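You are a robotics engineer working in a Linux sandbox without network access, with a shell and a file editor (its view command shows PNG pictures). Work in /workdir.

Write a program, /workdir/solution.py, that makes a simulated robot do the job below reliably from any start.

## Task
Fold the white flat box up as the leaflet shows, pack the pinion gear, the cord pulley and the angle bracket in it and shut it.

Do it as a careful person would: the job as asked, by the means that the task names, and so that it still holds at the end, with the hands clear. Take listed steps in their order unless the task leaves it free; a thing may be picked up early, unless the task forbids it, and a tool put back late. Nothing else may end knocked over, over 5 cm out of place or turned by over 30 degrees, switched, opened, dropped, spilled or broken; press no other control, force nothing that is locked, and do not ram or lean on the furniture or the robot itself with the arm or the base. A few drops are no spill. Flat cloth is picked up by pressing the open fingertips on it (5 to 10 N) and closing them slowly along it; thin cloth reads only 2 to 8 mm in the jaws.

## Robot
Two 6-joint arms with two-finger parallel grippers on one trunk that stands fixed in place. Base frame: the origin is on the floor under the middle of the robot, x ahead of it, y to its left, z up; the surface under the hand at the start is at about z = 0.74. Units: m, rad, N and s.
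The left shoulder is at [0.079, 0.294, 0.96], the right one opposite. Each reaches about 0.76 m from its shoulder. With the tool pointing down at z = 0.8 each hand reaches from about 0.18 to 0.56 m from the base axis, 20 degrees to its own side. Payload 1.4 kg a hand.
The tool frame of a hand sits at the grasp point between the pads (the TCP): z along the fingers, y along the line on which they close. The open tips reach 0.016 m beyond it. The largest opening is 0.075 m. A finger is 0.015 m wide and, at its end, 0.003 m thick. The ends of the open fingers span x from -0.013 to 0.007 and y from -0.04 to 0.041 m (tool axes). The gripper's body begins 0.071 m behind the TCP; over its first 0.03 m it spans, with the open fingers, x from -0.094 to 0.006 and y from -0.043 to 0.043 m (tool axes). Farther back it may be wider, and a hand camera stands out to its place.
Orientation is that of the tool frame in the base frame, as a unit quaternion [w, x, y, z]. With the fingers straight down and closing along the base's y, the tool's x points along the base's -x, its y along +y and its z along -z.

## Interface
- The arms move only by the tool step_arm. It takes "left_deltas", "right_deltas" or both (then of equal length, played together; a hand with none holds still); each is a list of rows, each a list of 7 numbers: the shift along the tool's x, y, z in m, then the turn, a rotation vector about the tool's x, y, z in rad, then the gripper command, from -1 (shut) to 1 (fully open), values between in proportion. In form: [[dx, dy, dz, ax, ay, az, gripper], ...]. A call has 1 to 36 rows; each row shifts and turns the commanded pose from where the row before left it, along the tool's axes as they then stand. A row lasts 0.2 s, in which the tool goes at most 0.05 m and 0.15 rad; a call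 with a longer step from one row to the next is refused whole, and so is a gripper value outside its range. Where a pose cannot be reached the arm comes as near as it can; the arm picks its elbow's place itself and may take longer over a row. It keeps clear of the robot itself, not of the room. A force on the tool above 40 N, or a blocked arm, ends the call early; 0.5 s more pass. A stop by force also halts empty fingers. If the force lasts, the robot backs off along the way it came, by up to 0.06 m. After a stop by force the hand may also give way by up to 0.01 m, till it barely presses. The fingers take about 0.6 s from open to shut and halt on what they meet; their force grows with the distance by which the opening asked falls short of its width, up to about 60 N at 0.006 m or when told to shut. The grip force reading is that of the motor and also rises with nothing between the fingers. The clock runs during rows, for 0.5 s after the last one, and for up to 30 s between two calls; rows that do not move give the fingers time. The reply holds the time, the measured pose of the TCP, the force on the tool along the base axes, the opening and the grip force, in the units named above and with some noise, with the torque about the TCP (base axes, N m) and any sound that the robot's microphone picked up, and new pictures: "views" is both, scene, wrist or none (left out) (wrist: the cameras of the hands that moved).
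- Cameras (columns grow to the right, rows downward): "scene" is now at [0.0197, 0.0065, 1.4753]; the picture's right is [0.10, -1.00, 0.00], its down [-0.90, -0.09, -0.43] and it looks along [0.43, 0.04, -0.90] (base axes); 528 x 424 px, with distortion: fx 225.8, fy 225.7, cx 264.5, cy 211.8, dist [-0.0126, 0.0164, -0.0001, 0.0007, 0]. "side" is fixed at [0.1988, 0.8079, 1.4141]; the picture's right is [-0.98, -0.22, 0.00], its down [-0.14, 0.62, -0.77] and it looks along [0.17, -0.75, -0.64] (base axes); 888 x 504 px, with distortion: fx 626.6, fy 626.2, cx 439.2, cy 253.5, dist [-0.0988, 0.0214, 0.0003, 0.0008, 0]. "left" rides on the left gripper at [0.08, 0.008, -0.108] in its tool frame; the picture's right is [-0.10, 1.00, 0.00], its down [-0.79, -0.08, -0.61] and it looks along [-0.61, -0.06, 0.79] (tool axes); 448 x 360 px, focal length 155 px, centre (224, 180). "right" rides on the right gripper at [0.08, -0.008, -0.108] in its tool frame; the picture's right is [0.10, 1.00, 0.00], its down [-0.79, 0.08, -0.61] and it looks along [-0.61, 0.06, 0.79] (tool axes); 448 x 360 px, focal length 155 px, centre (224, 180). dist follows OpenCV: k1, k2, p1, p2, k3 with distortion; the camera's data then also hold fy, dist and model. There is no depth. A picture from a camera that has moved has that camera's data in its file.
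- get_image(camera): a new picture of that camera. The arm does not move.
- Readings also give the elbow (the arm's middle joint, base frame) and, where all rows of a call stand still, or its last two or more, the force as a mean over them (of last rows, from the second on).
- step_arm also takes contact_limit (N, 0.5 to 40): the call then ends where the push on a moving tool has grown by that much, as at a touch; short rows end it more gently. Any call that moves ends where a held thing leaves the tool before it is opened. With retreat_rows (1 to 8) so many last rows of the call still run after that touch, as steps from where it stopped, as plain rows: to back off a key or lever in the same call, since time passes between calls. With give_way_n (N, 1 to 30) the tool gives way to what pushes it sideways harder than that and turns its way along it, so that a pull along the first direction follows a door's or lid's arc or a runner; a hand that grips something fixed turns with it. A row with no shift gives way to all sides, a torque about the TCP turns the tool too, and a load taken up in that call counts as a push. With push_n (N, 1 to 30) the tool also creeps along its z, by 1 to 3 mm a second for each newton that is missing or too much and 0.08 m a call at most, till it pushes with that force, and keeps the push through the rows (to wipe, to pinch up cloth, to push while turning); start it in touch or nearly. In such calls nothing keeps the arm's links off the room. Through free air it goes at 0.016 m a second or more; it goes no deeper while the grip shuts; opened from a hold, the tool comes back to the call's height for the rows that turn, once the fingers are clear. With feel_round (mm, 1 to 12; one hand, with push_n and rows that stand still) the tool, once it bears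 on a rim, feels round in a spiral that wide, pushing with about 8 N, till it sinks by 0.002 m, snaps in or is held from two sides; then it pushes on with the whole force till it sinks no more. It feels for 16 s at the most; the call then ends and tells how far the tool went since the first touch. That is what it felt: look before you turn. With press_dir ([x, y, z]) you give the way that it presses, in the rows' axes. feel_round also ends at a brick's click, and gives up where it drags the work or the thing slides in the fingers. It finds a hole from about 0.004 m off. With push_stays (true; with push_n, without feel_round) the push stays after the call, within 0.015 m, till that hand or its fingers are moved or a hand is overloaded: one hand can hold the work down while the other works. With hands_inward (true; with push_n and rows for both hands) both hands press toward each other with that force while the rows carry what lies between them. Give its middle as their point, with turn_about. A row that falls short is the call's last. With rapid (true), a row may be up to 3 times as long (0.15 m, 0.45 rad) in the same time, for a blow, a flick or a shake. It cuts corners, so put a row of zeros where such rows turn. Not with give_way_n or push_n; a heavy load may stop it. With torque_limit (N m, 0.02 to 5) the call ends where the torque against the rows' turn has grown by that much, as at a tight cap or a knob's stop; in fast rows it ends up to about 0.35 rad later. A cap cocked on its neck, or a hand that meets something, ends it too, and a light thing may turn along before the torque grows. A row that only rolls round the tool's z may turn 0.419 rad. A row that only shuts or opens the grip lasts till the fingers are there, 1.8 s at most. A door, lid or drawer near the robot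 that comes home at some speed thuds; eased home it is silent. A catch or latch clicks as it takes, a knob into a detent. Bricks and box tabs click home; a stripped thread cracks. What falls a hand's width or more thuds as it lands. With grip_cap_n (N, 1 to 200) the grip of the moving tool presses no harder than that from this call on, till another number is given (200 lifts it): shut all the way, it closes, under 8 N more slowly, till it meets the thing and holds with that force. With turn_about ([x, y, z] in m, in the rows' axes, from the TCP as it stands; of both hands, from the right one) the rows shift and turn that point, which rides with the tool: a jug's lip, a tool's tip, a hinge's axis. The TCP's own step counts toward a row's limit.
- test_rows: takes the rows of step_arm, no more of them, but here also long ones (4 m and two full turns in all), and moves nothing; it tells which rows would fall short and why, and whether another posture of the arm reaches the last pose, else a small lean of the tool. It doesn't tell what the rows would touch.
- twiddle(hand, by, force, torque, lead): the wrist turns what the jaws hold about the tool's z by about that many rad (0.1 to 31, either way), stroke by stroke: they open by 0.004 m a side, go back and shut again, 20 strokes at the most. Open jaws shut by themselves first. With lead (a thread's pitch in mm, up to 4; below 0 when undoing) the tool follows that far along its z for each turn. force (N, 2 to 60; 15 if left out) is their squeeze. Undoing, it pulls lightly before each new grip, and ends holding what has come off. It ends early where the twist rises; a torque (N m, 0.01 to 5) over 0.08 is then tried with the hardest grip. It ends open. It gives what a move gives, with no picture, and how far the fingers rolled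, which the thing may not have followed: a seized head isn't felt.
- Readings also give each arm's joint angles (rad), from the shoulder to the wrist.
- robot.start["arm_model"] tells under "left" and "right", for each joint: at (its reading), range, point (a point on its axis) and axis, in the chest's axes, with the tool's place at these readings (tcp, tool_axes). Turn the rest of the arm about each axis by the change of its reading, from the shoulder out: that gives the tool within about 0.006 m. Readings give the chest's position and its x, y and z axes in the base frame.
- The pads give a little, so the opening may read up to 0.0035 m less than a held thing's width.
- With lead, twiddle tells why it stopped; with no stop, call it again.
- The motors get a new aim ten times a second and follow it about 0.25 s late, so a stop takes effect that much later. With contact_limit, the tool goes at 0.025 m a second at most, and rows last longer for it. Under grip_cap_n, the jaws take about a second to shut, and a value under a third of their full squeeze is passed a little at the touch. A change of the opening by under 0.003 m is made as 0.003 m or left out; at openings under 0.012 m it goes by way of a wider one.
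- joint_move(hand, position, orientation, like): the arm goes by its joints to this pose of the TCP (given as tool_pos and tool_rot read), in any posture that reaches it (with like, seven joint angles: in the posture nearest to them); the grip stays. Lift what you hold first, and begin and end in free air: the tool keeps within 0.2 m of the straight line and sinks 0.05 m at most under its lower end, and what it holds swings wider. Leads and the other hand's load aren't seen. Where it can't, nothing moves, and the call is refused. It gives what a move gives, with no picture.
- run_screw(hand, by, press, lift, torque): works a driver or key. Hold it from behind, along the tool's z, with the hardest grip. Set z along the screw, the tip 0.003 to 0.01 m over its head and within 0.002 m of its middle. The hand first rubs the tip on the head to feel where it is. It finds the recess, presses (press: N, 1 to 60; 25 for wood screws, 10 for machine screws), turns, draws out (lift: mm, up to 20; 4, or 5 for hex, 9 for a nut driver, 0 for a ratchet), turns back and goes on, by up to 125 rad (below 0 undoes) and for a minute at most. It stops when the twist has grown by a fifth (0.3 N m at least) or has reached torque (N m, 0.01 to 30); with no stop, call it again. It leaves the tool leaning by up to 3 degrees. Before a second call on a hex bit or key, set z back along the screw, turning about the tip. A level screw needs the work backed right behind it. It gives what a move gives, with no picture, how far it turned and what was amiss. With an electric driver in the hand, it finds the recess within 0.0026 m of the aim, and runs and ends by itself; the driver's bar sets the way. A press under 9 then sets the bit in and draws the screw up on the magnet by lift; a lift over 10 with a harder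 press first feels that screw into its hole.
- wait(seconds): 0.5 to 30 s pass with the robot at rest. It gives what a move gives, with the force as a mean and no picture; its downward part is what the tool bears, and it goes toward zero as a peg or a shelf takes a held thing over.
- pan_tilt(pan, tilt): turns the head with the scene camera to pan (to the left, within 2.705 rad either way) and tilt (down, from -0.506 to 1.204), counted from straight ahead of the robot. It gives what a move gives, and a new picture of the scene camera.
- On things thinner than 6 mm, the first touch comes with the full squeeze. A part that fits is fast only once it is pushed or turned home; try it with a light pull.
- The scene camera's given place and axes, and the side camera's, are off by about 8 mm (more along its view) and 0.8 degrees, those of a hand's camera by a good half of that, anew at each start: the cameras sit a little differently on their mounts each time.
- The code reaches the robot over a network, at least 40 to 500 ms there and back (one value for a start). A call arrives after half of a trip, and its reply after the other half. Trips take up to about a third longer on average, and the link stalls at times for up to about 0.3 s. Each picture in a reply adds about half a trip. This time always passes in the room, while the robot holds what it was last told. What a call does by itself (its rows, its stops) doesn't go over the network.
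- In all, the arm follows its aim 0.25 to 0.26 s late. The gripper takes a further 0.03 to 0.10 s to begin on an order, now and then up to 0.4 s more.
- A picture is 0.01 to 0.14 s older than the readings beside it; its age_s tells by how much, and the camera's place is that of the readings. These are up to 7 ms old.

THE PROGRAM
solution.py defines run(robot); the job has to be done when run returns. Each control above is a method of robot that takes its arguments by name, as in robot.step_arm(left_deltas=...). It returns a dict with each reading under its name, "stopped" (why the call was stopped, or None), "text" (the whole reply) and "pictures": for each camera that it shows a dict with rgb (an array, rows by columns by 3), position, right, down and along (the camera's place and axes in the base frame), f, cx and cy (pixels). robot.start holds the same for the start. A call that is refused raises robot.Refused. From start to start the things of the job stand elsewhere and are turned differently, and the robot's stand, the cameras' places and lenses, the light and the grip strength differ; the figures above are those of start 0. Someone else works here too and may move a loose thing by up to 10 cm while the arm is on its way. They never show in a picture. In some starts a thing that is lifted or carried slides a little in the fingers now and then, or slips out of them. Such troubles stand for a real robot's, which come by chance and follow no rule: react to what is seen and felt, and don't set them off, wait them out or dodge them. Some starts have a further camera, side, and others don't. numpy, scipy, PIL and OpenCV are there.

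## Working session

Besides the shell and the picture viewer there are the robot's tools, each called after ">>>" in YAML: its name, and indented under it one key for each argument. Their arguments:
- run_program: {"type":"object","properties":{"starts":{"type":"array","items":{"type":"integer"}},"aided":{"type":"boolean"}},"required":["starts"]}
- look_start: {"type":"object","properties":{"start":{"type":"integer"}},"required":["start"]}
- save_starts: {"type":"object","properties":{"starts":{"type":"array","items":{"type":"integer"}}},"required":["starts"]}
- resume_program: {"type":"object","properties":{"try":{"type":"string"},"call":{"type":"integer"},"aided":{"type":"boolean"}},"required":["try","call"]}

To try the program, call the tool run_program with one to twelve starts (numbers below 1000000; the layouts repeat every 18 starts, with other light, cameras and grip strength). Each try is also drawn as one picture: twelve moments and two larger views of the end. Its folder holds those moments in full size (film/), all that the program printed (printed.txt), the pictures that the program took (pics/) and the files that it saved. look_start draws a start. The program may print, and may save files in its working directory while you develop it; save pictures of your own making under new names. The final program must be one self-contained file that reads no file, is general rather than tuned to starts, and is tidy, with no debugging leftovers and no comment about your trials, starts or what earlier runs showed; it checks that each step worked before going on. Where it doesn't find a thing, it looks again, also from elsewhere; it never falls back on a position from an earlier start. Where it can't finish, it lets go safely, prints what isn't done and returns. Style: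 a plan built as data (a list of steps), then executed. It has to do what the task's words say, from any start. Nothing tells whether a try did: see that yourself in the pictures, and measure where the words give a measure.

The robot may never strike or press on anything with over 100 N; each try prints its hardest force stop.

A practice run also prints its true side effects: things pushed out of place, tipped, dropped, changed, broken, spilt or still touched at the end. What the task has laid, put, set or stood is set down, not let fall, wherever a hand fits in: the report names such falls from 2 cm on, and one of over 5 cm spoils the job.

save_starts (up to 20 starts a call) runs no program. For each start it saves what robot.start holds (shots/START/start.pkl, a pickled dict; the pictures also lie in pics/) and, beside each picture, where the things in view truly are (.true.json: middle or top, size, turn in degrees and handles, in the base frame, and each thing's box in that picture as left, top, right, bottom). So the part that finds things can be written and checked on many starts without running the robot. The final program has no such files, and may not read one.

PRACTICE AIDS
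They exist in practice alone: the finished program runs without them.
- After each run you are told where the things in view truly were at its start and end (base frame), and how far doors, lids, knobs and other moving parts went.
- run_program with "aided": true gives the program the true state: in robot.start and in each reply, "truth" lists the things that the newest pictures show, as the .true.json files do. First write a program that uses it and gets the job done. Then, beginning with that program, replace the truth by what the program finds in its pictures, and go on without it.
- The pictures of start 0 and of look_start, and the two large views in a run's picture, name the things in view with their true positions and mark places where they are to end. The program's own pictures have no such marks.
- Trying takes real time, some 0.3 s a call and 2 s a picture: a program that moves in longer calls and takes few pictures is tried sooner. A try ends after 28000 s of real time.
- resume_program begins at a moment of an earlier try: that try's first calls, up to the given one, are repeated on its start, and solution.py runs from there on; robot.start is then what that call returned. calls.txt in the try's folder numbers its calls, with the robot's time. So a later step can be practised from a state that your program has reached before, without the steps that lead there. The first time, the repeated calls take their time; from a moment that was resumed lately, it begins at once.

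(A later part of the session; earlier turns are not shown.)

```bash
cd /workdir; cat dev/base.py dev/core.py dev/model.py
```

```text
import numpy as np, cv2, pickle, time, os
from scipy.spatial.transform import Rotation as Rot
np.set_printoptions(precision=4,suppress=True,linewidth=200)
import math
def rv(v):
    x,y,z=map(float,v); t=math.sqrt(x*x+y*y+z*z)
    if t<1e-12: return np.eye(3)
    x,y,z,c,n=x/t,y/t,z/t,math.cos(t),math.sin(t); k=1-c
    return np.array([[c+x*x*k,x*y*k-z*n,x*z*k+y*n],[x*y*k+z*n,c+y*y*k,y*z*k-x*n],[x*z*k-y*n,y*z*k+x*n,c+z*z*k]])
def cross(a,b):
    a,b=np.asarray(a).T,np.asarray(b).T
    return np.array([a[1]*b[2]-a[2]*b[1],a[2]*b[0]-a[0]*b[2],a[0]*b[1]-a[1]*b[0]]).T
def logR(R):
    w=np.array([R[2,1]-R[1,2],R[0,2]-R[2,0],R[1,0]-R[0,1]])/2; n=math.sqrt(w@w); c=(R[0,0]+R[1,1]+R[2,2]-1)/2
    return Rot.from_matrix(R).as_rotvec() if c<-.9 else w*(math.atan2(n,c)/n if n>1e-9 else 1)
def q2R(q): return Rot.from_quat([q[1],q[2],q[3],q[0]]).as_matrix()
def R2q(R):
    q=Rot.from_matrix(R).as_quat(); return [q[3],q[0],q[1],q[2]]
def Rz(d): return rv([0,0,np.radians(d)])
def Rx(d): return rv([np.radians(d),0,0])
def Ry(d): return rv([0,np.radians(d),0])
DOWN=np.diag([-1.,1,-1])
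IDX=[0,1,3,4,5,6]
class Kin:
    def __init__(s,m,chest=(0,0,.96)):
        s.at=np.array(m['at'])[IDX]; s.rng=np.array(m['range'])[IDX]
        s.pt=np.array(m['point'])[IDX]+chest; s.ax=np.array(m['axis'])[IDX]; s.ax/=np.linalg.norm(s.ax,axis=1)[:,None]
        s.tcp=np.array(m['tcp'])+chest; s.R=Rot.from_matrix(np.array(m['tool_axes']).T).as_matrix()
    def fk(s,q,full=False):
        R=np.eye(3); t=np.zeros(3); P=[];A=[]
        for i in range(6):
            P.append(R@s.pt[i]+t); A.append(R@s.ax[i])
            Ri=rv(s.ax[i]*(q[i]-s.at[i])); t=t+R@(s.pt[i]-Ri@s.pt[i]); R=R@Ri
        p=R@s.tcp+t; Rt=R@s.R
        if full: return p,Rt,np.array(P),np.array(A)
        return p,Rt
    def jac(s,q):
        p,R,P,A=s.fk(q,True); return np.vstack([cross(A,p-P).T,A.T])
    def ik(s,p,R,q0=None,lim=True):
        q=np.array(s.at if q0 is None else q0,float)
        for it in range(80):
            pp,RR,P,A=s.fk(q,True); e=np.r_[p-pp,.2*logR(R@RR.T)]
            if np.linalg.norm(e)<1e-5: break
            J=np.vstack([cross(A,pp-P).T,.2*A.T])
            dq=np.linalg.solve(J.T@J+1e-5*np.eye(6),J.T@e); dq*=min(1,.4/np.abs(dq).max())
            q=q+dq
            if lim: q=np.clip(q,s.rng[:,0],s.rng[:,1])
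        return q,np.linalg.norm(e)
from scipy.optimize import least_squares
from dataclasses import dataclass, field, replace
H=('left','right'); SIGN={'left':-1,'right':1}; OTHER={'left':'right','right':'left'}
MOUNT={'left':(np.array([.08,.008,-.108]),rv([-0.4975,-0.548,1.6016])),'right':(np.array([.08,-.008,-.108]),rv([-0.5335,-0.4835,1.4152]))}
TIPS=np.array([[.005,-.0391,.0165],[.005,.0391,.0165]]); TIP=np.array([0,0,.0165]); UP=np.array([0,0,1.]); OPEN=.075
KP=np.array([80,80,80,10,10,10.]); FLEX=np.radians([0,.07,.1,.8,1.,0]); TABLE=.74; GIVE=.55*FLEX
class Trouble(Exception): pass
class Aim:
    """where a point of the tool (off, tool axes) is to be, with the tool's axes, the opening and the force to exert"""
    def __init__(s,p,R,off=TIP,grip=None,force=(0,0,0),free=False):
        s.p,s.R,s.off,s.grip,s.force,s.free=np.array(p,float),R,np.array(off,float),grip,np.array(force,float),free
    def but(s,**k): return Aim(**{**s.__dict__,**k})
    def moved(s,d,**k): return s.but(p=s.p+d,**k)
    @property
    def tcp(s): return s.p-s.R@s.off
    def toward(s,o,t):
        p0=s.tcp+s.R@o.off if not np.allclose(s.off[[0,2]],o.off[[0,2]]) or s.off[1]*o.off[1]<=0 else None
        a=s if p0 is None else s.but(p=p0,off=o.off); mix=lambda x,y:x+(y-x)*t
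        return Aim(mix(a.p,o.p),s.R@rv(logR(s.R.T@o.R)*t),mix(a.off,o.off),o.grip if o.grip<=0 else mix(s.grip,o.grip),mix(s.force,o.force))
class Arm:
    def __init__(s,h,model,r):
        s.h=h; s.kin=Kin(model); s.x=np.zeros(18); s.fr=np.c_[np.radians([.25,.95,.65,.55,.55,.45]),np.zeros(6)]
        s.P=np.array([np.diag([(.3*d)**2,(.4*d)**2]) for d in s.fr[:,0]]); s.read(r); s.reset(OPEN)
    def reset(s,grip):
        s.qc=s.q.copy(); s.qd=s.q.copy(); s.cmd=s.kin.fk(s.q); s.side=np.zeros(6); p,R=s.pose(s.q); s.aim=Aim(p+R@TIP,R,grip=grip)
    def read(s,r):
        q0=np.array(r[s.h+'_joint angles'])[IDX]; p=np.array(r[s.h+'_tool_pos']); J=s.kin.jac(q0)[:3]
        s.q=q0+J.T@np.linalg.solve(J@J.T+.03*np.eye(3),p-s.kin.fk(q0)[0]); s.width=r[s.h+'_grip_width']; s.squeeze=r[s.h+'_grasp_force']
    def grav(s,q):
        p,R,P,A=s.kin.fk(q,True); C=np.array([.5*(P[1]+P[2]),.5*(P[2]+P[3]),.5*(P[3]+P[4]),P[5],p+R@[-.044,0,-.08]]); m=np.array([1.47,.98,.47,.4,.6])
        return np.array([A[j]@cross(m[max(j-1,0):]@(C[max(j-1,0):]-P[j]),[0,0,-9.81]) for j in range(6)])
    def slack(s,q,x=None,g=None):
        x=s.x if x is None else x
        return x[:6]+(FLEX+x[12:18])*(s.grav(q) if g is None else g)
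    def pose(s,q): return s.kin.fk(q+s.slack(q))
    def load(s):
        e=s.qc-s.q-s.fr[:,1]; return KP*(e-np.clip(e,-s.fr[:,0],s.fr[:,0]))
    def true(s): return s.kin.fk(s.q+s.slack(s.q)-GIVE*s.load())
    def point(s,off=None):
        p,R=s.true(); return p+R@(s.aim.off if off is None else off)
    def touched(s,z):
        p=s.point(); J=s.kin.jac(s.q); j=(J[:3]+cross(J[3:].T,p-s.true()[0]).T)[2]; w=np.array([1,1,1,.3,.3,.3]); s.x[:6]+=w*j*(TABLE+z-p[2])/(w*j@j); print('   dz',round((TABLE+z-p[2])*1e3,1))
    def force(s):
        J=s.kin.jac(s.q); J=J[:3]+cross(J[3:].T,s.kin.fk(s.q)[1]@s.aim.off).T; w=1/(KP*s.fr[:,0])
        return np.linalg.lstsq(J.T*w[:,None],w*KP*(s.qc-s.q-s.fr[:,1]),rcond=None)[0]
    def camera(s,q,x=None,g=None):
        x=s.x if x is None else x; p,R=s.kin.fk(q+s.slack(q,x,g)); m=MOUNT[s.h]
        return p+R@(m[0]+x[6:9]),R@rv(x[9:12])@m[1]
    def solve(s,a,q0=None):
        if q0 is None:
            d=a.tcp-s.kin.pt[0]; q0=np.array([np.arctan2(d[1],d[0])*np.sign(s.kin.ax[0,2]),.6,1.3,1.,1.57,0])
            R=s.kin.fk(q0)[1]; q0[5]=np.clip(np.sign(s.kin.fk(q0,True)[3][5]@R[:,2])*logR(R.T@a.R)[2],-2,2)
        q,e=s.kin.ik(a.tcp,a.R,q0+s.slack(q0),lim=False); q=q-s.slack(q-s.x[:6])
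        return q,(min((q-s.kin.rng[:,0]).min(),(s.kin.rng[:,1]-q).min()) if e<1e-3 else -1)
    def row(s,q,a):
        tau=s.kin.jac(q).T@np.r_[a.force,cross(a.R@a.off,a.force)]; q=q+GIVE*tau; grip=s.aim.grip if a.off[1]*s.aim.off[1]>0<a.grip<s.aim.grip else a.grip; s.aim=a
        s.side=np.clip(s.side+(q-s.qd)/np.radians(.08),-1,1); s.qd=q
        s.qc=q+s.side*s.fr[:,0]+s.fr[:,1]+tau/KP; p,R=s.kin.fk(s.qc); p0,R0=s.cmd
        d,t=R0.T@(p-p0),logR(R0.T@R); cut=min(1,.049/(np.linalg.norm(d)+1e-9),.147/(np.linalg.norm(t)+1e-9)); s.cmd=(p0+R0@d*cut,R0@rv(t*cut))
        return [*map(float,d*cut),*map(float,t*cut),float(np.clip(grip/.0375-1,-1,1))]
    def learn(s,q_before):
        moved=s.q-q_before; far=np.linalg.norm(moved)
        for j in range(6):
            s.P[j]+=np.diag([.03,.1])*s.fr[j,0]**2*min(1,.15+far)
            h=np.array([s.side[j],1]); e=s.qd[j]-s.q[j]
            if abs(s.side[j])<.9 or (abs(moved[j])<.001 and e*s.side[j]<0): continue
            k=s.P[j]@h/(h@s.P[j]@h+(.15*s.fr[j,0])**2); s.fr[j]+=k*e; s.P[j]-=np.outer(k,h@s.P[j]); s.fr[j,0]=np.clip(s.fr[j,0],.002,.04)
class Rig:
    def __init__(s,robot):
        s.rb=robot; s.r=robot.start; s.arm={h:Arm(h,robot.start['arm_model'][h],s.r) for h in H}; s.n=0; s.T={}
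    def note(s,r):
        s.n+=1
        for t in r.get('truth') or []: s.T[t['name'].replace('white flat box ','')]=dict(t,at=s.n)
    def plan(s,P,v,w):
        """the rows' aims and joint angles for lists of aims, one list a hand"""
        out={h:[] for h in P}; cur={h:(s.arm[h].aim,s.arm[h].qd) for h in P}
        for i in range(max(map(len,P.values()))):
            nxt={}; k=1
            for h in P:
                A=s.arm[h]; a,q=cur[h]; b=P[h][i] if i<len(P[h]) and P[h][i] else a.but(free=False); b=b.but(grip=a.grip) if b.grip is None else b; qb=None
                if b.free:
                    qb,m=A.solve(b)
                    if m<.04: raise Trouble(f'{h} hand cannot reach {b.p} {qb} {m}')
                    F=[A.kin.fk(q+(qb-q)*t) for t in np.linspace(0,1,7)]
                    k=max(k,*(6*max(np.linalg.norm(f[0]-g[0])/.04,np.linalg.norm(logR(f[1].T@g[1]))/.125) for f,g in zip(F,F[1:])))
                else:
                    d,f=np.linalg.norm(b.tcp-a.tcp),np.linalg.norm((b.force-a.force)*[1,1,.4]); t=np.linalg.norm(logR(a.R.T@b.R))
                    k=max(k,d/v,t/w,f/1.5,(d+.005*f)/.04,(t+.02*f)/.135,abs(b.grip-a.grip)/.004*(a.off[1]*b.off[1]>0<b.grip<a.grip))
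                nxt[h]=(b,qb)
            k=int(np.ceil(k-1e-6))
            for h in P:
                A=s.arm[h]; a,q=q0=cur[h]; b,qb=nxt[h]
                for t in np.arange(1,k+1)/k:
                    c=a.toward(b,t)
                    if b.free: q=q0[1]+(qb-q0[1])*t
                    else:
                        q,m=A.solve(c,q)
                        if m<.04: raise Trouble(f'{h} hand cannot reach {c.p} {q} {m}')
                    out[h].append((q,c))
                cur[h]=(b,q)
        return out
    def move(s,v=.025,w=.075,hold=1,touch=False,cap=None,**P):
        P={h:a if isinstance(a,list) else [a] for h,a in P.items()}; seq=s.plan(P,v,w); N=len(next(iter(seq.values()))); size=36-hold
        for i in range(0,N,size):
            kw={'grip_cap_n':cap} if cap else {}; before={h:s.arm[h].q for h in P}
            for h in P:
                kw[h+'_deltas']=[s.arm[h].row(*x) for x in seq[h][i:i+size]+seq[h][-1:]*(hold if i+size>=N else 0)]
            r=s.r=s.rb.step_arm(**kw); s.note(r)
            extra=[l for l in r['text'].split('\n') if not l.startswith(('clock','left_','right_','chest','head','left joints','right joints','truth','stops so'))]
            if extra: print('   !!',s.n,[e[:190] for e in extra])
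            if 'out of reach' in r['text']: raise Trouble('short')
            for h in H: s.arm[h].read(r)
            s.clicks+=r['text'].count('click')
            if r['stopped'] or 'commanded pose is now' in r['text']:
                for A in s.arm.values(): A.reset(A.aim.grip)
                return False
            for h in P:
                if not touch and not s.arm[h].aim.force.any(): s.arm[h].learn(before[h])
        return True
    clicks=0
    def insist(s,**k):
        for i in range(6):
            if s.move(touch=True,**k): return
        raise Trouble('stops')
    def grip(s,h,g,cap=None):
        A=s.arm[h]; A.aim=A.aim.but(grip=g); row=[0.]*6+[g/.0375-1]
        r=s.r=s.rb.step_arm(**{h+'_deltas':[row,row]},**({'grip_cap_n':cap} if cap else {})); s.note(r)
        for k in H: s.arm[k].read(r)
        return A.width
    def settle(s,*hs,tol=.001,n=3):
        for i in range(n):
            todo=[h for h in hs if np.linalg.norm(s.arm[h].point()-s.arm[h].aim.p)>tol]
            if not todo: break
            for h in todo:
                A=s.arm[h]; q,_=A.solve(A.aim,A.qd); e=q-A.q; big=abs(e)*np.maximum(np.linalg.norm(A.kin.jac(q)[:3],axis=0),.05)>tol/3
                A.side=np.where(big,np.sign(e),A.side); A.qd=q
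            s.move(**{h:None for h in todo})
    def pic(s,cam,name=None):
        r=s.rb.get_image(camera=cam); s.note(r); c=r['pictures'][cam]
        if cam in H: A=s.arm[cam]; c=with_T(c,*A.camera(A.q)); c['q']=A.q; c['load']=A.load()
        if name: pickle.dump(dict(pic=c,cam=cam,T=s.T,n=s.n,arms={h:(*s.arm[h].true(),s.arm[h].width) for h in H}),open(f'{s.n:03d}_{name}.pkl','wb'))
        return c
    def mark(s,name):
        d={k:v for k,v in s.__dict__.items() if k not in ('rb','r')}; d['arm']={h:{**a.__dict__,'kin':a.kin.__dict__,'aim':a.aim.__dict__} for h,a in s.arm.items()}
        pickle.dump(d,open(name+'.state','wb')); print('MARK',name,'call',s.n,'clock',s.r['clock'])
def restore(robot,fn,cls=None):
    cls=cls or Rig; b=cls.__new__(cls); b.__dict__=pickle.load(open(fn,'rb')); b.rb=robot; b.r=robot.start
    for h,d in b.arm.items():
        a=Arm.__new__(Arm); a.__dict__=d; k=Kin.__new__(Kin); k.__dict__=d['kin']; a.kin=k; a.aim=Aim(**d['aim']); b.arm[h]=a
    return b
def calibrate(A,obs):
    c0=obs[0][0]; m=MOUNT[A.h]; gs=proj(with_T(c0,*m),TIPS)
    T=[[find_tip(c['rgb'],g) for g in gs] for c,f in obs]; T=np.median([t for t in T if t[0] is not None and t[1] is not None],0)
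    G=[A.grav(c['q']) for c,f in obs]; W=[np.linalg.inv(np.linalg.cholesky(np.linalg.inv(f['A'])*.25+np.diag([.0005]*3+[.002]*3)**2)) for c,f in obs]
    def res(x):
        r=[]
        for (c,f),g,w in zip(obs,G,W):
            p,R=A.camera(c['q'],x,g); r+=list(w@np.r_[p-f['p'],logR(R@f['R'].T)])
        r+=list(((proj(with_T(c0,m[0]+x[6:9],rv(x[9:12])@m[1]),TIPS)-T)/.25).ravel())
        return np.r_[r,x/np.r_[.015,.015,.015,.045,.045,.045,[.004]*3,[.01]*3,np.radians([.01,.04,.05,.3,.5,.01])]]
    o=least_squares(res,A.x,x_scale=.01,loss='soft_l1'); A.x=o.x; p,R=A.pose(A.qd); A.aim=A.aim.but(p=p+R@A.aim.off,R=R); return o.cost
def hand(face=0,lean=0,pitch=0):
    """tool axes in the box frame. face: turn of the flare from +v (ccw); lean: top toward the right as seen facing; pitch: top toward the flare"""
    return Rz(face)@Ry(lean)@Rx(-pitch)@Rz(90)@DOWN
def _half(pts): return pts+[(-u,v) for u,v in pts[::-1]]
PANEL={'base':(None,(0,0),(0,0),_half([(86.5,-62.5),(86.5,62.5)])),
 'front wall':('base',(0,-62.5),(0,-1),_half([(87,-100),(87,-62.5)])),
 'wall top':('front wall',(0,-100),(0,-1),_half([(83.5,-106.5),(83.5,-100)])),
 'inner wall':('wall top',(0,-106.5),(0,-1),_half([(81,-140),(83.5,-106.5)])),
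 'back wall':('base',(0,62.5),(0,1),_half([(87,62.5),(87,100)])),
 'lid':('back wall',(0,100),(0,1),_half([(83,100),(83,216)])),
 'lid flap':('lid',(0,216),(0,1),_half([(78,216),(66,244.5)]))}
for _h,_k in (('right',1),('left',-1)):
    _m=lambda pts,kv=1:[(_k*u,kv*v) for u,v in pts][::_k*kv]
    PANEL[_h+' side']=('base',(86.5*_k,0),(_k,0),_m([(86.5,-59.5),(124,-59.5),(124,59.5),(86.5,59.5)]))
    for _e,_n in ((1,'back'),(-1,'front')):
        PANEL[f'{_h} {_n} ear']=(_h+' side',(0,59.5*_e),(0,_e),_m([(90,59.5),(121.5,59.5),(121.5,86),(112,105),(90,105)],_e))
    PANEL[_h+' lid wing']=('lid',(82*_k,0),(_k,0),_m([(82,107),(95,113.5),(104.5,125.5),(111,139),(111,197.5),(82,208)]))
def panel(name,ang):
    """turn and shift that take a panel's points on the flat blank (mm, z=0 in the card's middle) to the box frame"""
    parent,at,out,_=PANEL[name]
    if parent is None: return np.eye(3),np.array([0,0,1.4])
    R,t=panel(parent,ang); Q=rv(np.radians(ang.get(name,0))*np.array([out[1],-out[0],0])); at=np.array([*at,0.])
    return R@Q,t+R@(at-Q@at)
def axes(along,flare):
    z=np.array(along,float); z/=np.linalg.norm(z); x=-np.array(flare,float); x-=z*(x@z); x/=np.linalg.norm(x); return np.c_[x,cross(z,x),z]
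```

```bash
cd /workdir; cat dev/skills.py
```

```text
sin=lambda d:np.sin(np.radians(d)); cos=lambda d:np.cos(np.radians(d))
AHEAD=Rz(-90)
class Job(Rig):
    def sync(s):
        t=s.T['white flat box']; s.box=np.array([*t['centre'][:2],t['yaw']])
    def frame(s,box=None):
        x,y,yaw=s.box if box is None else box; return np.array([x,y,TABLE]),Rz(yaw)
    def at(s,h,p,R,finger=0,grip=None,force=(0,0,0),span=None,off=None,box=None,**k):
        """aim given in the box frame (mm) for the right hand, mirrored for the left; finger: 0 between the tips, 1 or -1 the tip on the tool's +y or -y side"""
        O,B=s.frame(box); M=np.diag([SIGN[h],1,1.]); m=np.diag([1,SIGN[h],1.])
        off=TIP+[0,finger*(grip if span is None else span)/2 if finger else 0,0] if off is None else np.array(off)
        return Aim(O+B@M@np.array(p)*1e-3,B@M@R@m,m@off,grip,B@M@np.array(force,float),**k)
    def where(s,h,off=None):
        O,B=s.frame(); return np.round(1e3*B.T@(s.arm[h].point(off)-O)*[SIGN[h],1,1],1)
    def home(s,h): return Aim([.3,-.29*SIGN[h],.93],AHEAD@hand(),free=True)
    def rise(s,h,z=.075):
        a=s.arm[h].aim; return a.moved(UP*max(0,TABLE+z-a.p[2]),force=(0,0,0),free=False)
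    def over(s,h,a,z=.075):
        return [s.rise(h,z),a.moved(UP*max(0,TABLE+z-a.p[2]),force=(0,0,0),free=True),a.but(force=(0,0,0))]
    def away(s,*hs): s.move(v=.03,**{h:[s.rise(h),s.home(h)] for h in hs})
    def rep(s,tag,hs,*names):
        t=s.T['white flat box']; hs=[hs] if isinstance(hs,str) else hs
        print(f'{s.n:3d} {tag}',*[f"{h[0]}{s.where(h)} F{np.round(s.frame()[1].T@s.arm[h].force()*[SIGN[h],1,1],1)} w{s.arm[h].width*1e3:.1f} g{s.arm[h].squeeze:.0f}" for h in hs],
              *[f"{n}={s.T[n]['now']:.0f}{'' if s.T[n]['at']==s.n else '?'}" for n in names if n in s.T],f"box{np.round(np.array(t['centre'])*1e3).astype(int)} {t['yaw']:.0f} t{t['tilt']}")
    def snap(s,cam,tag,hs,*names):
        s.pic(cam,cam[0] if cam!='scene' else 'c'); s.rep(tag,hs,*names)
    def calib_all(s):
        for h in H:
            obs=[]
            for p,R in (((20,30,113),hand(30)),((75,30,76),hand(0,35)),((50,0,75),hand(80,0,-20)),((30,40,64),hand(20,0,5)),((60,20,74),hand(10,15,-10))):
                s.move(hold=2,**{h:s.at(h,p,R,grip=OPEN,free=True,box=(.34,0,-90)),OTHER[h]:s.home(OTHER[h])}); c=s.pic(h,'cal'+h[0]); f=fit_cam(c,s.box)
                if f and f['n']>60: obs.append((c,f)); cost=calibrate(s.arm[h],obs)
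            print(h,len(obs),round(cost,1),np.degrees(s.arm[h].x[:6]))
    def follow(s,hs,tol=.003,n=3,most=7):
        for i in range(n):
            e={h:(s.arm[h].aim.p-s.arm[h].point())*[1,1,0] for h in hs}
            if max(map(np.linalg.norm,e.values()))<tol: break
            P={}
            for h in hs:
                a=s.arm[h].aim; f=a.force+170*e[h]; f[:2]*=min(1,most/np.linalg.norm(f[:2])); P[h]=a.but(force=f,free=False)
            s.move(touch=True,**P)
    def drag(s,goal):
        goal=np.array(goal,float); spot=lambda h,box,z=3,**k:s.at(h,(105,0,z),Rz((-90-box[2])*SIGN[h])@hand(0,20),grip=0,box=box,**k)
        s.move(**{h:s.over(h,spot(h,s.box,12)) for h in H}); s.move(touch=True,**{h:spot(h,s.box,force=(0,0,-7)) for h in H})
        way={}
        for h in H:
            s.arm[h].touched(.003); A=[spot(h,s.box+(goal-s.box)*t,force=(0,0,-4)) for t in np.linspace(0,1,5)]; d=A[-1].p-A[0].p; d/=np.linalg.norm(d)+.003
            way[h]=[a.but(force=a.force+2.2*d) for a in A]
        s.move(v=.014,touch=True,**way); s.rep('drag',H); s.follow(H); s.rep('drag',H)
        s.move(touch=True,hold=0,**{h:[s.arm[h].aim.but(force=(0,0,-3)),s.rise(h),s.home(h)] for h in H})
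    def bite(s,h,u,a0,w):
        n=h+' side'; at=lambda lean,grip,span,N,z=3:s.at(h,(u,-30,z),hand(0,lean),FI,grip,(0,0,-N),span)
        g0=(86.5+37.5*cos(a0)-u)*1e-3; g=min(OPEN,g0+.011); lean=np.degrees(.003/g0)+.7 if a0<5 else 0
        s.move(touch=True,**{h:s.over(h,at(lean,g,g,0,9),.04)+[at(lean,g,g,20)]}); s.arm[h].touched(.003); s.rep('press',h)
        s.move(touch=True,cap=18,hold=3,**{h:at(lean,0,g0,20)})
        s.move(touch=True,w=w,hold=0,**{h:at(-33,0,g0-.006,20)}); s.rep('lifted',h,n); g=min(OPEN,g0+.008)
        s.move(touch=True,cap=200,w=.12,**{h:[at(-33,g,g,8),at(-15,g,g,0,35)]}); s.snap(h,'rest',h,n); s.sync()
    def lift_side(s,h):
        for i in range(4):
            a=s.T[h+' side']['now']
            if a<5: s.bite(h,74,0,.12)
            elif a<13: s.bite(h,55,a,.055)
    def stand_side(s,h,trials=((4,0),)):
        o=OTHER[h]; n=h+' side'; N=(n,h+' front ear'); a0=s.T[n]['now']; R=hand(10,38)
        def arc(a,f,gap=0):
            p=max(38,min(a,64)); w=np.array([cos(a),0,sin(a)]); t=np.array([-sin(a),0,cos(a)]); x=np.array([cos(max(a,38)),0,sin(max(a,38))])
            return s.at(h,np.array([86.5,0,1.4])+37.5*w-1.5*t-9*x+[gap,0,0],hand(0,90-p),-FI,.028,f*t)
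        s.move(touch=True,**{o:s.over(o,s.press(o,(18,0),0,R).moved(.008*UP))+[s.press(o,(18,0),20,R)],h:s.over(h,arc(a0,0,18),.04)}); s.arm[o].touched(.003); s.snap(h,'ready',h,*N); s.sync()
        held=s.arm[o].aim; lean=lambda a:held.but(force=held.force-.45*a.force*[1,1,0],free=False)
        for way in ([arc(a0,0,2),arc(a0+8,2.5),arc(max(a0+15,42),4.6),arc(60,5.4),arc(78,5.5),arc(95,5.5)],):
            s.move(touch=True,v=.012,**{h:way,o:[lean(a) for a in way]}); s.rep('push',h,*N)
        for hard,secs in trials:
            way=[arc(95,5),arc(112,5.6),arc(130,5.6),arc(141,6),arc(143,6).but(force=arc(143,6).force-hard*UP)]
            s.move(touch=True,v=.012,**{h:way,o:[lean(a) for a in way]}); s.snap(h,f'push {hard}',h,*N)
            if secs: s.note(s.rb.wait(seconds=secs)); s.snap(h,f'held {secs}',h,*N)
            way=[arc(135,4),arc(115,1),arc(90,0),arc(76,0)]
            s.move(touch=True,**{h:way,o:[lean(a) for a in way]}); s.snap(h,'stood',h,*N)
        s.move(**{h:way[-1].moved(.04*UP)}); s.away(*H); s.sync()
    def press(s,h,p,N,R=None,push=(0,0)):
        return s.at(h,(*p,3),hand(20,25) if R is None else R,grip=0,force=(*push,-N))
    def on(s,h,name,ang,p,R,*a,**k):
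        """aim given on the flat blank (for the right half), carried along with a panel"""
        Q,t=panel(name,ang); return s.at(h,Q@np.array([*p,0.][:3])+t,Q@R,*a,**k)
    def upto(s,h,aims):
        A=s.arm[h]; q=A.qd
        for i,a in enumerate(aims):
            q,m=A.solve(a,q)
            if m<.05: return aims[:i]
        return aims
    def ear(s,h,end,mid=80):
        e=f"{'back' if end>0 else 'front'} ear"; n=f'{h} {e}'; a0=s.T[n]['now']; s1=s.T[h+' side']['now']; s0=min(s1,mid-1); first=a0
        R=axes((-cos(12),end*sin(12),0),(0,end,0))
        at=lambda a,g,side=mid,u=104.5:s.on(h,'right '+e,{'right side':side,'right '+e:a},(u,end*86.5),R,0,g)
        come=lambda u:at(a0,.03+(first-a0)*3e-4,s1,104.5).but(R=at(first,0,s0).R).moved(UP*(u-104.5)*1e-3)
        while s.arm[h].solve(come(150))[1]<.06 and first<50: first+=2
        print('to',first)
        s.move(**{h:[s.rise(h),come(150).but(free=True),come(104.5)]}); s.rep('round',h,n)
        s.move(touch=True,hold=2,**{h:[come(104.5).but(grip=.012),at(first,0,s0),None]}); s.rep('shut',h,n)
        way=s.upto(h,[at(a,0) for a in [*np.linspace(first,120,5)[1:],*range(122,152,2)]]); print('to',120+2*(len(way)-4))
        s.move(touch=True,w=.135,hold=2,**{h:way[:4]+way[-1:]}); s.note(s.rb.wait(seconds=10)); s.pic('scene','c'); s.rep('turned',h,n,h+' side')
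        s.move(touch=True,w=.13,**{h:[at(120,0),at(103,0,86),at(90,0,91),at(90,.022,91),None,at(90,.022,91,150)]}); s.snap(h,'ear',h,n,h+' side'); s.sync()
    def ears(s,h):
        o=OTHER[h]; s.move(touch=True,**{o:s.over(o,s.press(o,(55,140),0,hand(10,35)).moved(.008*UP))+[s.press(o,(55,140),10,hand(10,35))]}); s.sync()
        s.ear(h,1); s.ear(h,-1); s.away(*H); s.sync()
    def raw(s,*a,**k): return s.at('right',*a,**k)
    def rep2(s,tag,*names):
        t=s.T['white flat box']; O,B=s.frame()
        print(f'{s.n:3d} {tag}',*[f"{h[0]}{np.round(1e3*B.T@(s.arm[h].point()-O)).astype(int)} F{np.round(B.T@s.arm[h].force()).astype(int)} w{s.arm[h].width*1e3:.1f} g{s.arm[h].squeeze:.0f}" for h in H if s.arm[h].aim.p[2]<.92],
              *[f"{''.join(w[0] for w in n.split())}={s.T[n]['now']:.0f}{'' if s.T[n]['at']==s.n else '?'}" for n in names if n in s.T],f"box{np.round(np.array(t['centre'])*1e3).astype(int)} {t['yaw']:.0f} t{t['tilt']}")
    def take(s,h,name):
        t=s.T[name]; x,y=t['centre'][:2]; az=np.degrees(np.arctan2(y+.3*SIGN[h],x-.06))
        face=az if name!='angle bracket' else (t['yaw']-az+90)%180-90+az
        a=Aim([x,y,TABLE+.003],Rz(face)@AHEAD@hand(),grip=OPEN)
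        s.move(**{h:s.over(h,a)}); s.grip(h,0,20); print(name,round(s.arm[h].width*1e3,1)); return face
    def put(s,h,x,y,face,z=.003):
        a=Aim([x,y,TABLE+z],Rz(face)@AHEAD@hand(),grip=0); g=s.arm[h].width+.016
        s.move(touch=True,**{h:s.over(h,a.moved(.01*UP))+[a.but(force=(0,0,-3))]}); s.move(touch=True,cap=200,**{h:[a.but(grip=g),None,a.moved(.075*UP,grip=g)]})
    def turn_box(s,goal):
        h='right'; a0=s.T['right side']['now']; R=axes((-cos(25),sin(25),0),(0,1,0)); goal=np.array(goal,float)
        at=lambda g,u=106,box=None,N=0:s.on(h,'right side',{'right side':91},(u,15),R,0,g,(0,0,-N),box=box)
        mid=lambda b:b[:2]+(Rz(b[2])@[0,.052,0])[:2]
        def way(t):
            yaw=s.box[2]+(goal[2]-s.box[2])*t; m=mid(s.box)+(mid(goal)-mid(s.box))*t-[.015*np.sin(np.pi*t)*abs(goal[2]-s.box[2])/90,0]
            return np.r_[m-(Rz(yaw)@[0,.052,0])[:2],yaw]
        s.move(**{h:[s.rise(h),at(.032,150).but(free=True),at(.032)]}); s.move(touch=True,hold=2,**{h:[at(.012),at(0),None]})
        s.move(touch=True,w=.1,hold=2,**{h:[at(0,box=way(t)) for t in np.linspace(0,1,7)[1:]]})
        s.move(touch=True,**{h:[at(.025,box=goal),None,at(.025,150,goal)]}); s.snap(h,'turned',h,'right side'); s.sync()
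    def hold(s,N=18,p=(-8,30),lean=-33):
        o='left'; a=s.raw((*p,3),hand(-90,lean),grip=0,force=(0,0,-N)); s.move(touch=True,**{o:s.over(o,a.moved(.008*UP))+[a]}); s.arm[o].touched(.003); s.sync()
    def tipped(s,a,pivot,deg,box=None):
        """an aim carried round a line along u through pivot (v, z in mm); positive lifts what lies behind it"""
        O,B=s.frame(box); c=O+B@np.array([0,*pivot])*1e-3; Q=rv(B[:,0]*np.radians(deg)); return a.but(p=c+Q@(a.p-c),R=Q@a.R,free=False)
    def under_front(s):
        h,o='right','left'; a0=s.T['left side']['now']; R=axes((-cos(25),-sin(25),0),(0,-1,0))
        at=lambda g,u=106:s.on(o,'right side',{'right side':91},(u,25),R,0,g)
        low=lambda v,z=4,g=.042:s.raw((-48,v,z),hand(-90,52),-FI,g)
        s.move(**{o:[s.rise(o),at(.032,150).but(free=True),at(.032)],h:s.over(h,low(-156,12),.05)}); s.move(touch=True,hold=2,**{o:[at(.012),at(0),None]})
        s.move(touch=True,**{o:s.tipped(at(0),(244,0),-3.6),h:low(-156)}); s.pic(h,'r'); s.rep2('tilted','front wall')
        s.move(touch=True,v=.015,**{h:low(-125)}); s.rep2('under','front wall')
        rest=lambda *a:s.tipped(at(*a),(244,0),-1.8)
        s.move(touch=True,**{o:[rest(0),rest(.025),None,rest(.025,160)],h:[None,None,None,low(-125,4,.022)]}); s.pic(h,'r'); s.rep2('rests','front wall')
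    def raise_front(s):
        h,o='right','left'; N=('front wall','wall top','inner wall'); B=s.frame()[1]; U=-48
        d=lambda a:np.array([0,-cos(a),sin(a)]); n=lambda a:np.array([0,sin(a),cos(a)])
        def arc(a,f):
            p=max(38,min(a,55))
            return s.raw(np.array([U,-100,1.4])+40*d(a)-1.5*n(a)-11*d(max(a,38)),hand(-90,90-p),-FI,.018 if a<40 else .012,f*n(a))
        s.hold(23,(3,-78),-42); held=s.arm[o].aim; lean=lambda a:held.but(force=held.force-.15*a.force*[1,1,0],free=False); s.rep2('held',*N); k=1
        for part in (((20,3),(42,5.4)),((60,6.6),(75,6.8)),((90,6.8),(102,6.8))):
            way=[arc(a,k*f) for a,f in part]; s.move(touch=True,v=.012,**{h:way,o:[lean(a) for a in way]}); s.pic(o,o[0]); s.rep2(f'A{part[-1][0]} k{k:.2f}',*N)
            k*=1+np.clip(150*(way[-1].p-s.arm[h].point())@B@n(part[-1][0])/part[-1][1],-.15,.15)
        s.note(s.rb.wait(seconds=6)); R=axes((0,1,0),(1,0,0))
        at=lambda a,b,g=0,f=0,v=-121,u=U:s.on(h,'inner wall',{'front wall':a,'wall top':b},(u,v),R,0,g,f*n(a))
        s.move(touch=True,v=.015,hold=2,**{h:[arc(85,3.5),arc(64,.5),at(0,66,.014),at(0,66),None],o:held.but(free=False)}); s.rep2('pinched',*N)
        s.move(**{o:[held.but(force=(0,0,0),free=False),held.moved(B@[0,.04,.05],force=(0,0,0),free=False)]}); s.hold(20,(-8,32),-35); way=s.upto(h,[at(a,66-a/8,0,min(3,a/8)) for a in range(8,53,4)]); print('to',4+4*len(way))
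        s.move(touch=True,w=.1,hold=5,**{h:way[:-1:4]+way[-1:]}); s.pic(o,'l'); s.rep2('lifted',*N)
        s.move(touch=True,w=.12,**{h:[at(27,62),at(27,62,.028),None,at(27,62,.028,0,-160)]}); s.pic(h,h[0]); s.rep2('rest',*N); s.sync()
        if s.T['front wall']['now']<15 or s.T['wall top']['now']<35: raise Trouble('front')
    def roll_front(s):
        h,o='right','left'; N=('front wall','wall top','inner wall','left front ear','left side'); B=s.frame()[1]; a0=s.T[N[0]]['now']
        n=lambda a:np.array([0,sin(a),cos(a)])
        def near(a,f,g=.064,back=0,lean=50,r=32):
            out=1.5+8*np.tan(np.radians(max(0,40-a)))
            return s.raw(np.array([-5,-62.5-r*cos(a),1.4+r*sin(a)])-out*n(a)+back*np.array([0,-sin(50),cos(50)]),hand(-90,lean),-FI,g,f*n(a))
        far=lambda v,z,lean,g,fv,fz:s.raw((-5,v,z),hand(-90,lean),FI,g*1e-3,(0,fv,fz))
        s.move(**{h:[s.rise(h,.1),near(a0-10,0,back=50).but(free=True)]})
        held=s.arm[o].aim; lean=lambda f:held.but(force=held.force+B@[0,-f,0]); k=1
        for part in (((a0-10,0),(a0+5,1.5),(45,4.2),(58,5.5)),((74,6.3),(85,6.5))):
            way=[near(a,k*f,r=min(32,39-a/8)) for a,f in part]; s.move(touch=True,v=.012,**{h:way,o:[lean(.4*f*sin(a)) for a,f in part]}); s.pic(o,o[0]); s.rep2(f'up{part[-1][0]} k{k:.2f}',*N)
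            k*=1+np.clip(150*(way[-1].p-s.arm[h].point())@B@n(part[-1][0])/part[-1][1],-.2,.2)
        step=lambda z,tilt,g,fv,fz:s.raw((-5,-63.5,z),hand(-90,tilt),-FI,g*1e-3,(0,fv,fz))
        if not s.move(touch=True,v=.012,**{h:[step(27,55,50,6.2*k,0),step(27,55,37,5.5*k,0)]}): raise Trouble('cut')
        s.rep2('narrow',*N)
        for x in ((28,38,34,1.5,-7),(28,25,31,-1.5,-12),(26,8,29,-1,-11),(22,0,26,0,-9),(20,0,17,0,-6),(20,0,6,0,-5)):
            s.insist(v=.012,hold=2,**{h:step(*x),o:held.but(free=False)}); s.pic(o,o[0]); s.rep2(f'roll{x}',*N)
        s.mark('pinched'); s.lock_front()
    def lock_front(s):
        h,o='right','left'; N=('front wall','wall top','inner wall','left front ear','left side'); B=s.frame()[1]; u,v,z=s.where(h); L=40.4-z; held=s.arm[o].aim
        pry=lambda t,g:s.raw((u,v,40.4),hand(-90,-t),grip=g,force=(0,0,-12),off=TIP+[0,-FI*g/2,-L*1e-3])
        s.insist(**{o:[held.but(force=(0,0,0)),held.moved(B@[0,.03,.05],force=(0,0,0)),held.moved(B@[0,.09,.05],force=(0,0,0))]})
        for t in (8,16,24):
            g=(7.5+L*sin(t))/cos(t); s.insist(hold=2,**{h:pry(t,g*1e-3)}); s.pic(o,o[0]); s.rep2(f'pry{t} {g:.1f}',*N)
        s.mark('pried'); a=pry(24,g*1e-3+.012); b=pry(5,.026).but(force=(0,0,0)).moved(B@[0,-.004,0])
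        s.move(touch=True,**{h:[a,None,b,b.moved(.05*UP)]}); s.pic(h,h[0]); s.rep2('free',*N)
    def seat(s):
        h='right'; a=s.raw((0,-59,41),hand(0),grip=0)
        s.move(touch=True,**{h:s.over(h,a.moved(.006*UP),.08)+[a.but(force=(0,0,-22))]}); s.pic(h,'r'); s.rep2('seated','front wall','wall top','inner wall'); s.move(touch=True,**{h:s.rise(h,.09)}); s.pic(h,'r'); s.rep2('free','front wall','wall top','inner wall'); s.sync()
    def shift(s,h,name,f,pitch,p,face,z):
        t=s.T[name]; x,y=t['centre'][:2]; f=f if name!='angle bracket' else (t['yaw']-f+90)%180-90+f; pose=lambda x,y,z,f:Aim([x,y,TABLE+z],Rz(f)@AHEAD@hand(0,0,pitch),grip=OPEN)
        a=pose(x,y,.003,f).moved(-Rz(f)@[.008*np.tan(np.radians(pitch)),0,0])
        s.move(**{h:[s.rise(h,.09),a.moved(.05*UP,free=True)]}); s.pic(h,'p'); s.move(**{h:a}); print(name,s.grip(h,0,20)); s.move(**{h:s.rise(h,.07)}); s.pic(h,'p')
        a=pose(*p[:2],z,face).but(grip=0); g=s.arm[h].width+.012
        s.move(touch=True,**{h:s.over(h,a.moved(.01*UP))+[a.but(force=(0,0,-3))]}); s.move(touch=True,cap=200,**{h:[a.but(grip=g),None,a.moved(.075*UP,grip=g)]})
        s.pic(h,'p'); print(name,s.T[name]['centre'],np.round(p,3))
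    def pack(s,h,name,u,face):
        O,B=s.frame(); s.shift(h,name,face/2,0,O+B@[u*1e-3,.008,0],face,.006)
    def lid(s,e,**more):
        b=max(0,min(e-9,89)) if e>95 or not s.raised else min(e,55+(e-55)*.7); return {'back wall':b,'lid':e-b,**{k.replace('_',' '):v for k,v in more.items()}}
    raised=False
    def roll(s,g,z=19,N=0,tilt=0,box=None,h='left'):
        """the jaws round the rolled front"""
        return s.tipped(s.at(h,(58,-59.3,z),hand(90,0,-42),0,g,(0,0,-N),box=box),(-64,0),tilt,box)
    def clasp(s,h='left'):
        s.move(**{h:[s.rise(h,.09),s.roll(.032,62,h=h).but(free=True),s.roll(.032,h=h)]}); s.move(touch=True,hold=2,**{h:[s.roll(.018,h=h),s.roll(0,h=h),s.roll(0,N=3,h=h)]})
    def unclasp(s,h='left',home=True): s.move(touch=True,**{h:[s.roll(0,h=h),s.roll(.028,h=h),None,s.roll(.028,70,h=h)]+[s.home(h)]*home})
    def spade(s,h,e,f=0,out=0,down=0):
        t=np.clip((e-10)/70,0,1); be=95-35*t; Q,p=panel('lid',s.lid(e)); R=Q@Ry(-30+15*t)@axes((-sin(be),-cos(be),0),(-cos(be),sin(be),0))
        return s.at(h,Q@[109+out,152+30*t,-down]+p,R,grip=.044,force=f*Q[:,2],off=TIP+[0,-.022,-.017])
    def raise_back(s):
        h,o='right','left'; N=('back wall','lid','right lid wing'); s.raised=False; spade=lambda *a:s.spade(h,*a)
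        s.clasp(); low=lambda out:spade(0,0,out,-15)
        s.move(touch=True,w=.06,**{o:s.roll(0,N=2,tilt=11),h:s.over(h,low(40),.06)}); s.pic(h,'r'); s.rep2('tilted',*N)
        if s.T['white flat box']['tilt']<5: raise Trouble('tilt')
        s.move(touch=True,**{h:low(0)}); s.move(touch=True,**{o:s.roll(0,N=8,tilt=-2),h:spade(22,1.5)}); s.pic(h,'r'); s.rep2('level',*N)
        s.move(touch=True,hold=3,**{h:[spade(e,2) for e in (40,60,80,95,112)]}); s.note(s.rb.wait(seconds=8)); s.pic(h,'r'); s.rep2(f'up',*N)
        s.raised=True; s.mark('up'); s.fold_wing(h,100,25)
    def wing(s,h,e,w,g=0,back=0):
        R=axes((-sin(56),-cos(56),0),(-cos(56),sin(56),0)); return s.on(h,'right lid wing',s.lid(e,right_lid_wing=w),np.array([94,182,0])-back*R[:,2],R,0,g)
    def fold_wing(s,h,e,w):
        N=('back wall','lid',h+' lid wing')
        s.move(touch=True,hold=2,**{h:[s.wing(h,e,w,.03),s.wing(h,e,w,.012),s.wing(h,e,w),None]}); s.rep2('wing pinched',*N)
        s.move(touch=True,w=.12,hold=3,**{h:[s.wing(h,a,b) for a,b in (((e+70)/2,55),(70,85),(61,112))]}); s.pic('scene','c'); s.rep2('wing turned',*N)
        s.move(touch=True,w=.12,**{h:[s.wing(h,62,85),s.wing(h,62,62),s.wing(h,62,62,.03),None,s.wing(h,62,62,.03,45)]}); s.pic(h,h[0]); s.rep2('wing rest',*N); s.sync()
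    def rest(s):
        s.pic('scene','c'); s.sync(); O,B=s.frame(); l=s.T['lid']['now']; p=B.T@(s.T['lid']['centre']-O)*1e3
        def off(b): Q,t=panel('lid',{'back wall':b,'lid':l}); return np.linalg.norm(Q@[0,158,0]+t-p)
        b=min(range(95),key=off); print('   rest',b,l,round(off(b),1),s.T['lid']['at']==s.n); s.bend=l; return b+l
    def flap(s):
        h,o='right','left'; N=('back wall','lid','lid flap','right lid wing'); be=54; R=axes([-cos(be),-sin(be),0],[-sin(be),cos(be),0]); e=s.rest(); b0=s.box.copy(); b1=np.array([.385,.07,-88])
        at=lambda e,f,g=0,back=0,t=0:s.on(h,'lid flap',s.lid(e,lid_flap=f),np.array([-3,228,0])-back*R[:,2],R,0,g,box=b0+(b1-b0)*t)
        held=lambda t:s.roll(0,N=3,box=b0+(b1-b0)*t)
        f0=next(f for f in range(0,61,5) if min(s.arm[h].solve(at(e,f,0,b))[1] for b in (0,35))>.08); print('to',f0)
        s.move(**{h:[s.rise(h,.2),at(e,f0,.05,35).but(free=True)]}); s.pic(h,'r'); s.move(**{h:at(e,f0,.05)}); s.move(touch=True,hold=2,**{h:[at(e,f0,.015),at(e,f0),None]}); s.rep2('flap pinched',*N)
        way=((.85*e,65,.3),(.7*e,100,.7),(32,130,1),(23,151,1))
        s.move(touch=True,w=.12,**{h:[at(a,f,t=t) for a,f,t in way],o:[held(t) for a,f,t in way]}); s.note(s.rb.wait(seconds=10)); s.pic('scene','c'); s.rep2('held',*N)
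        way=((38,122,1),(48,100,.6),(52,89,.3))
        s.move(touch=True,w=.12,**{h:[at(a,f,t=t) for a,f,t in way]+[at(52,89,.03,0,.3),None,at(52,89,.03,34,.3),at(52,89,.03,34,.3).moved([0,-.08,.03])],o:[held(t) for a,f,t in way]}); s.pic(h,'r'); s.rep2('rest',*N); s.sync()
    def fence(s,N=0,back=0,z=40.4,v=-60,g=0):
        return s.raw((42,v,z),hand(90,-18,-32),grip=g,force=(0,back,-N),off=TIP+[0,FI*(.0015+g/2),0])
    def left_wing(s):
        h='left'; s.unclasp(); s.rest(); s.clasp('right'); e=s.rest(); N=('back wall','lid','left lid wing')
        s.move(**{h:[s.rise(h,.15),s.spade(h,e,0,45,14).but(free=True)]}); s.pic(h,'l'); s.move(touch=True,**{h:[s.spade(h,e,0,0,14)]+[s.spade(h,a,f) for a,f in ((e+12,.6),(72,1.2),(90,1.8))]}); s.pic(h,'l'); s.rep2('up',*N)
        s.fold_wing(h,85,25)
    def push(s,e,f,out=4,u=58):
        Q,t=panel('lid',s.lid(e)); return s.at('left',Q@[u,np.interp(e,[50,100],[172,192]),-out]+t,hand(0,np.interp(e,[80,140],[55,36]),np.interp(e,[40,100],[-12,0])),grip=0,force=f*Q[:,2])
    def close(s):
        h,o='left','right'; N=('back wall','lid','lid flap','left lid wing','right lid wing','left side'); push=s.push
        s.move(touch=True,hold=2,right=s.roll(0,N=3,box=CLOSING,h=o)); s.box=np.array(CLOSING); s.unclasp(o,False); e0=s.rest(); s.move(right=[s.fence(z=65),s.fence(z=46)],left=[push(e0,0,26,135).but(free=True),push(e0,0,26)]); s.settle(o); s.pic(o,'r'); s.sync()
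        s.move(touch=True,right=[s.fence(2,z=40),s.fence(10,1),s.fence(17,3)]); s.pic(o,'r'); s.rep2('held',*N)
        way=[push(e0+12,.6,14),push(75,1.2,9),push(95,1.8),push(110,2.2),push(122,2.3),push(135,2.5)]
        s.move(touch=True,**{h:way,o:[s.fence(17,b) for b in (3.5,4.5,5.5,5.5,5.5,4.5)]}); s.pic(o,'r'); s.rep2('up',*N); s.sync(); s.shut()
    def shut(s):
        h,o='left','right'; N=('back wall','lid','lid flap','left lid wing','right lid wing','left side'); push=s.push; held=s.arm[o].aim.but(force=(2.5,0,-17))
        for part in (((148,2.8),),((158,3.5),),((165,4.5),),((172,6),),((180,9),),((180,18),)):
            s.insist(v=.015,hold=2,**{h:[push(*x) for x in part],o:held}); s.pic(o,'r'); s.rep2(f'lid{part[-1]}',*N)
            if s.T['lid flap']['now']<78: raise Trouble('flap')
        s.insist(**{o:[held.but(force=(0,0,0)),held.moved([0,-.04,.04],force=(0,0,0))]}); s.pic(o,'r'); s.rep2('alone',*N)
        s.note(s.rb.wait(seconds=8)); s.insist(**{h:[push(180,0),s.rise(h,.12)]}); s.pic(o,'r'); s.rep2('free',*N)
FI=1 if (hand()@[0,1,0])[0]<0 else -1
PLACE=(.352,0,-90); FACING=(.36,0,-90)
SIDEWAYS=(.37,-.03,0)
CLOSING=(.38,0,-90)
```

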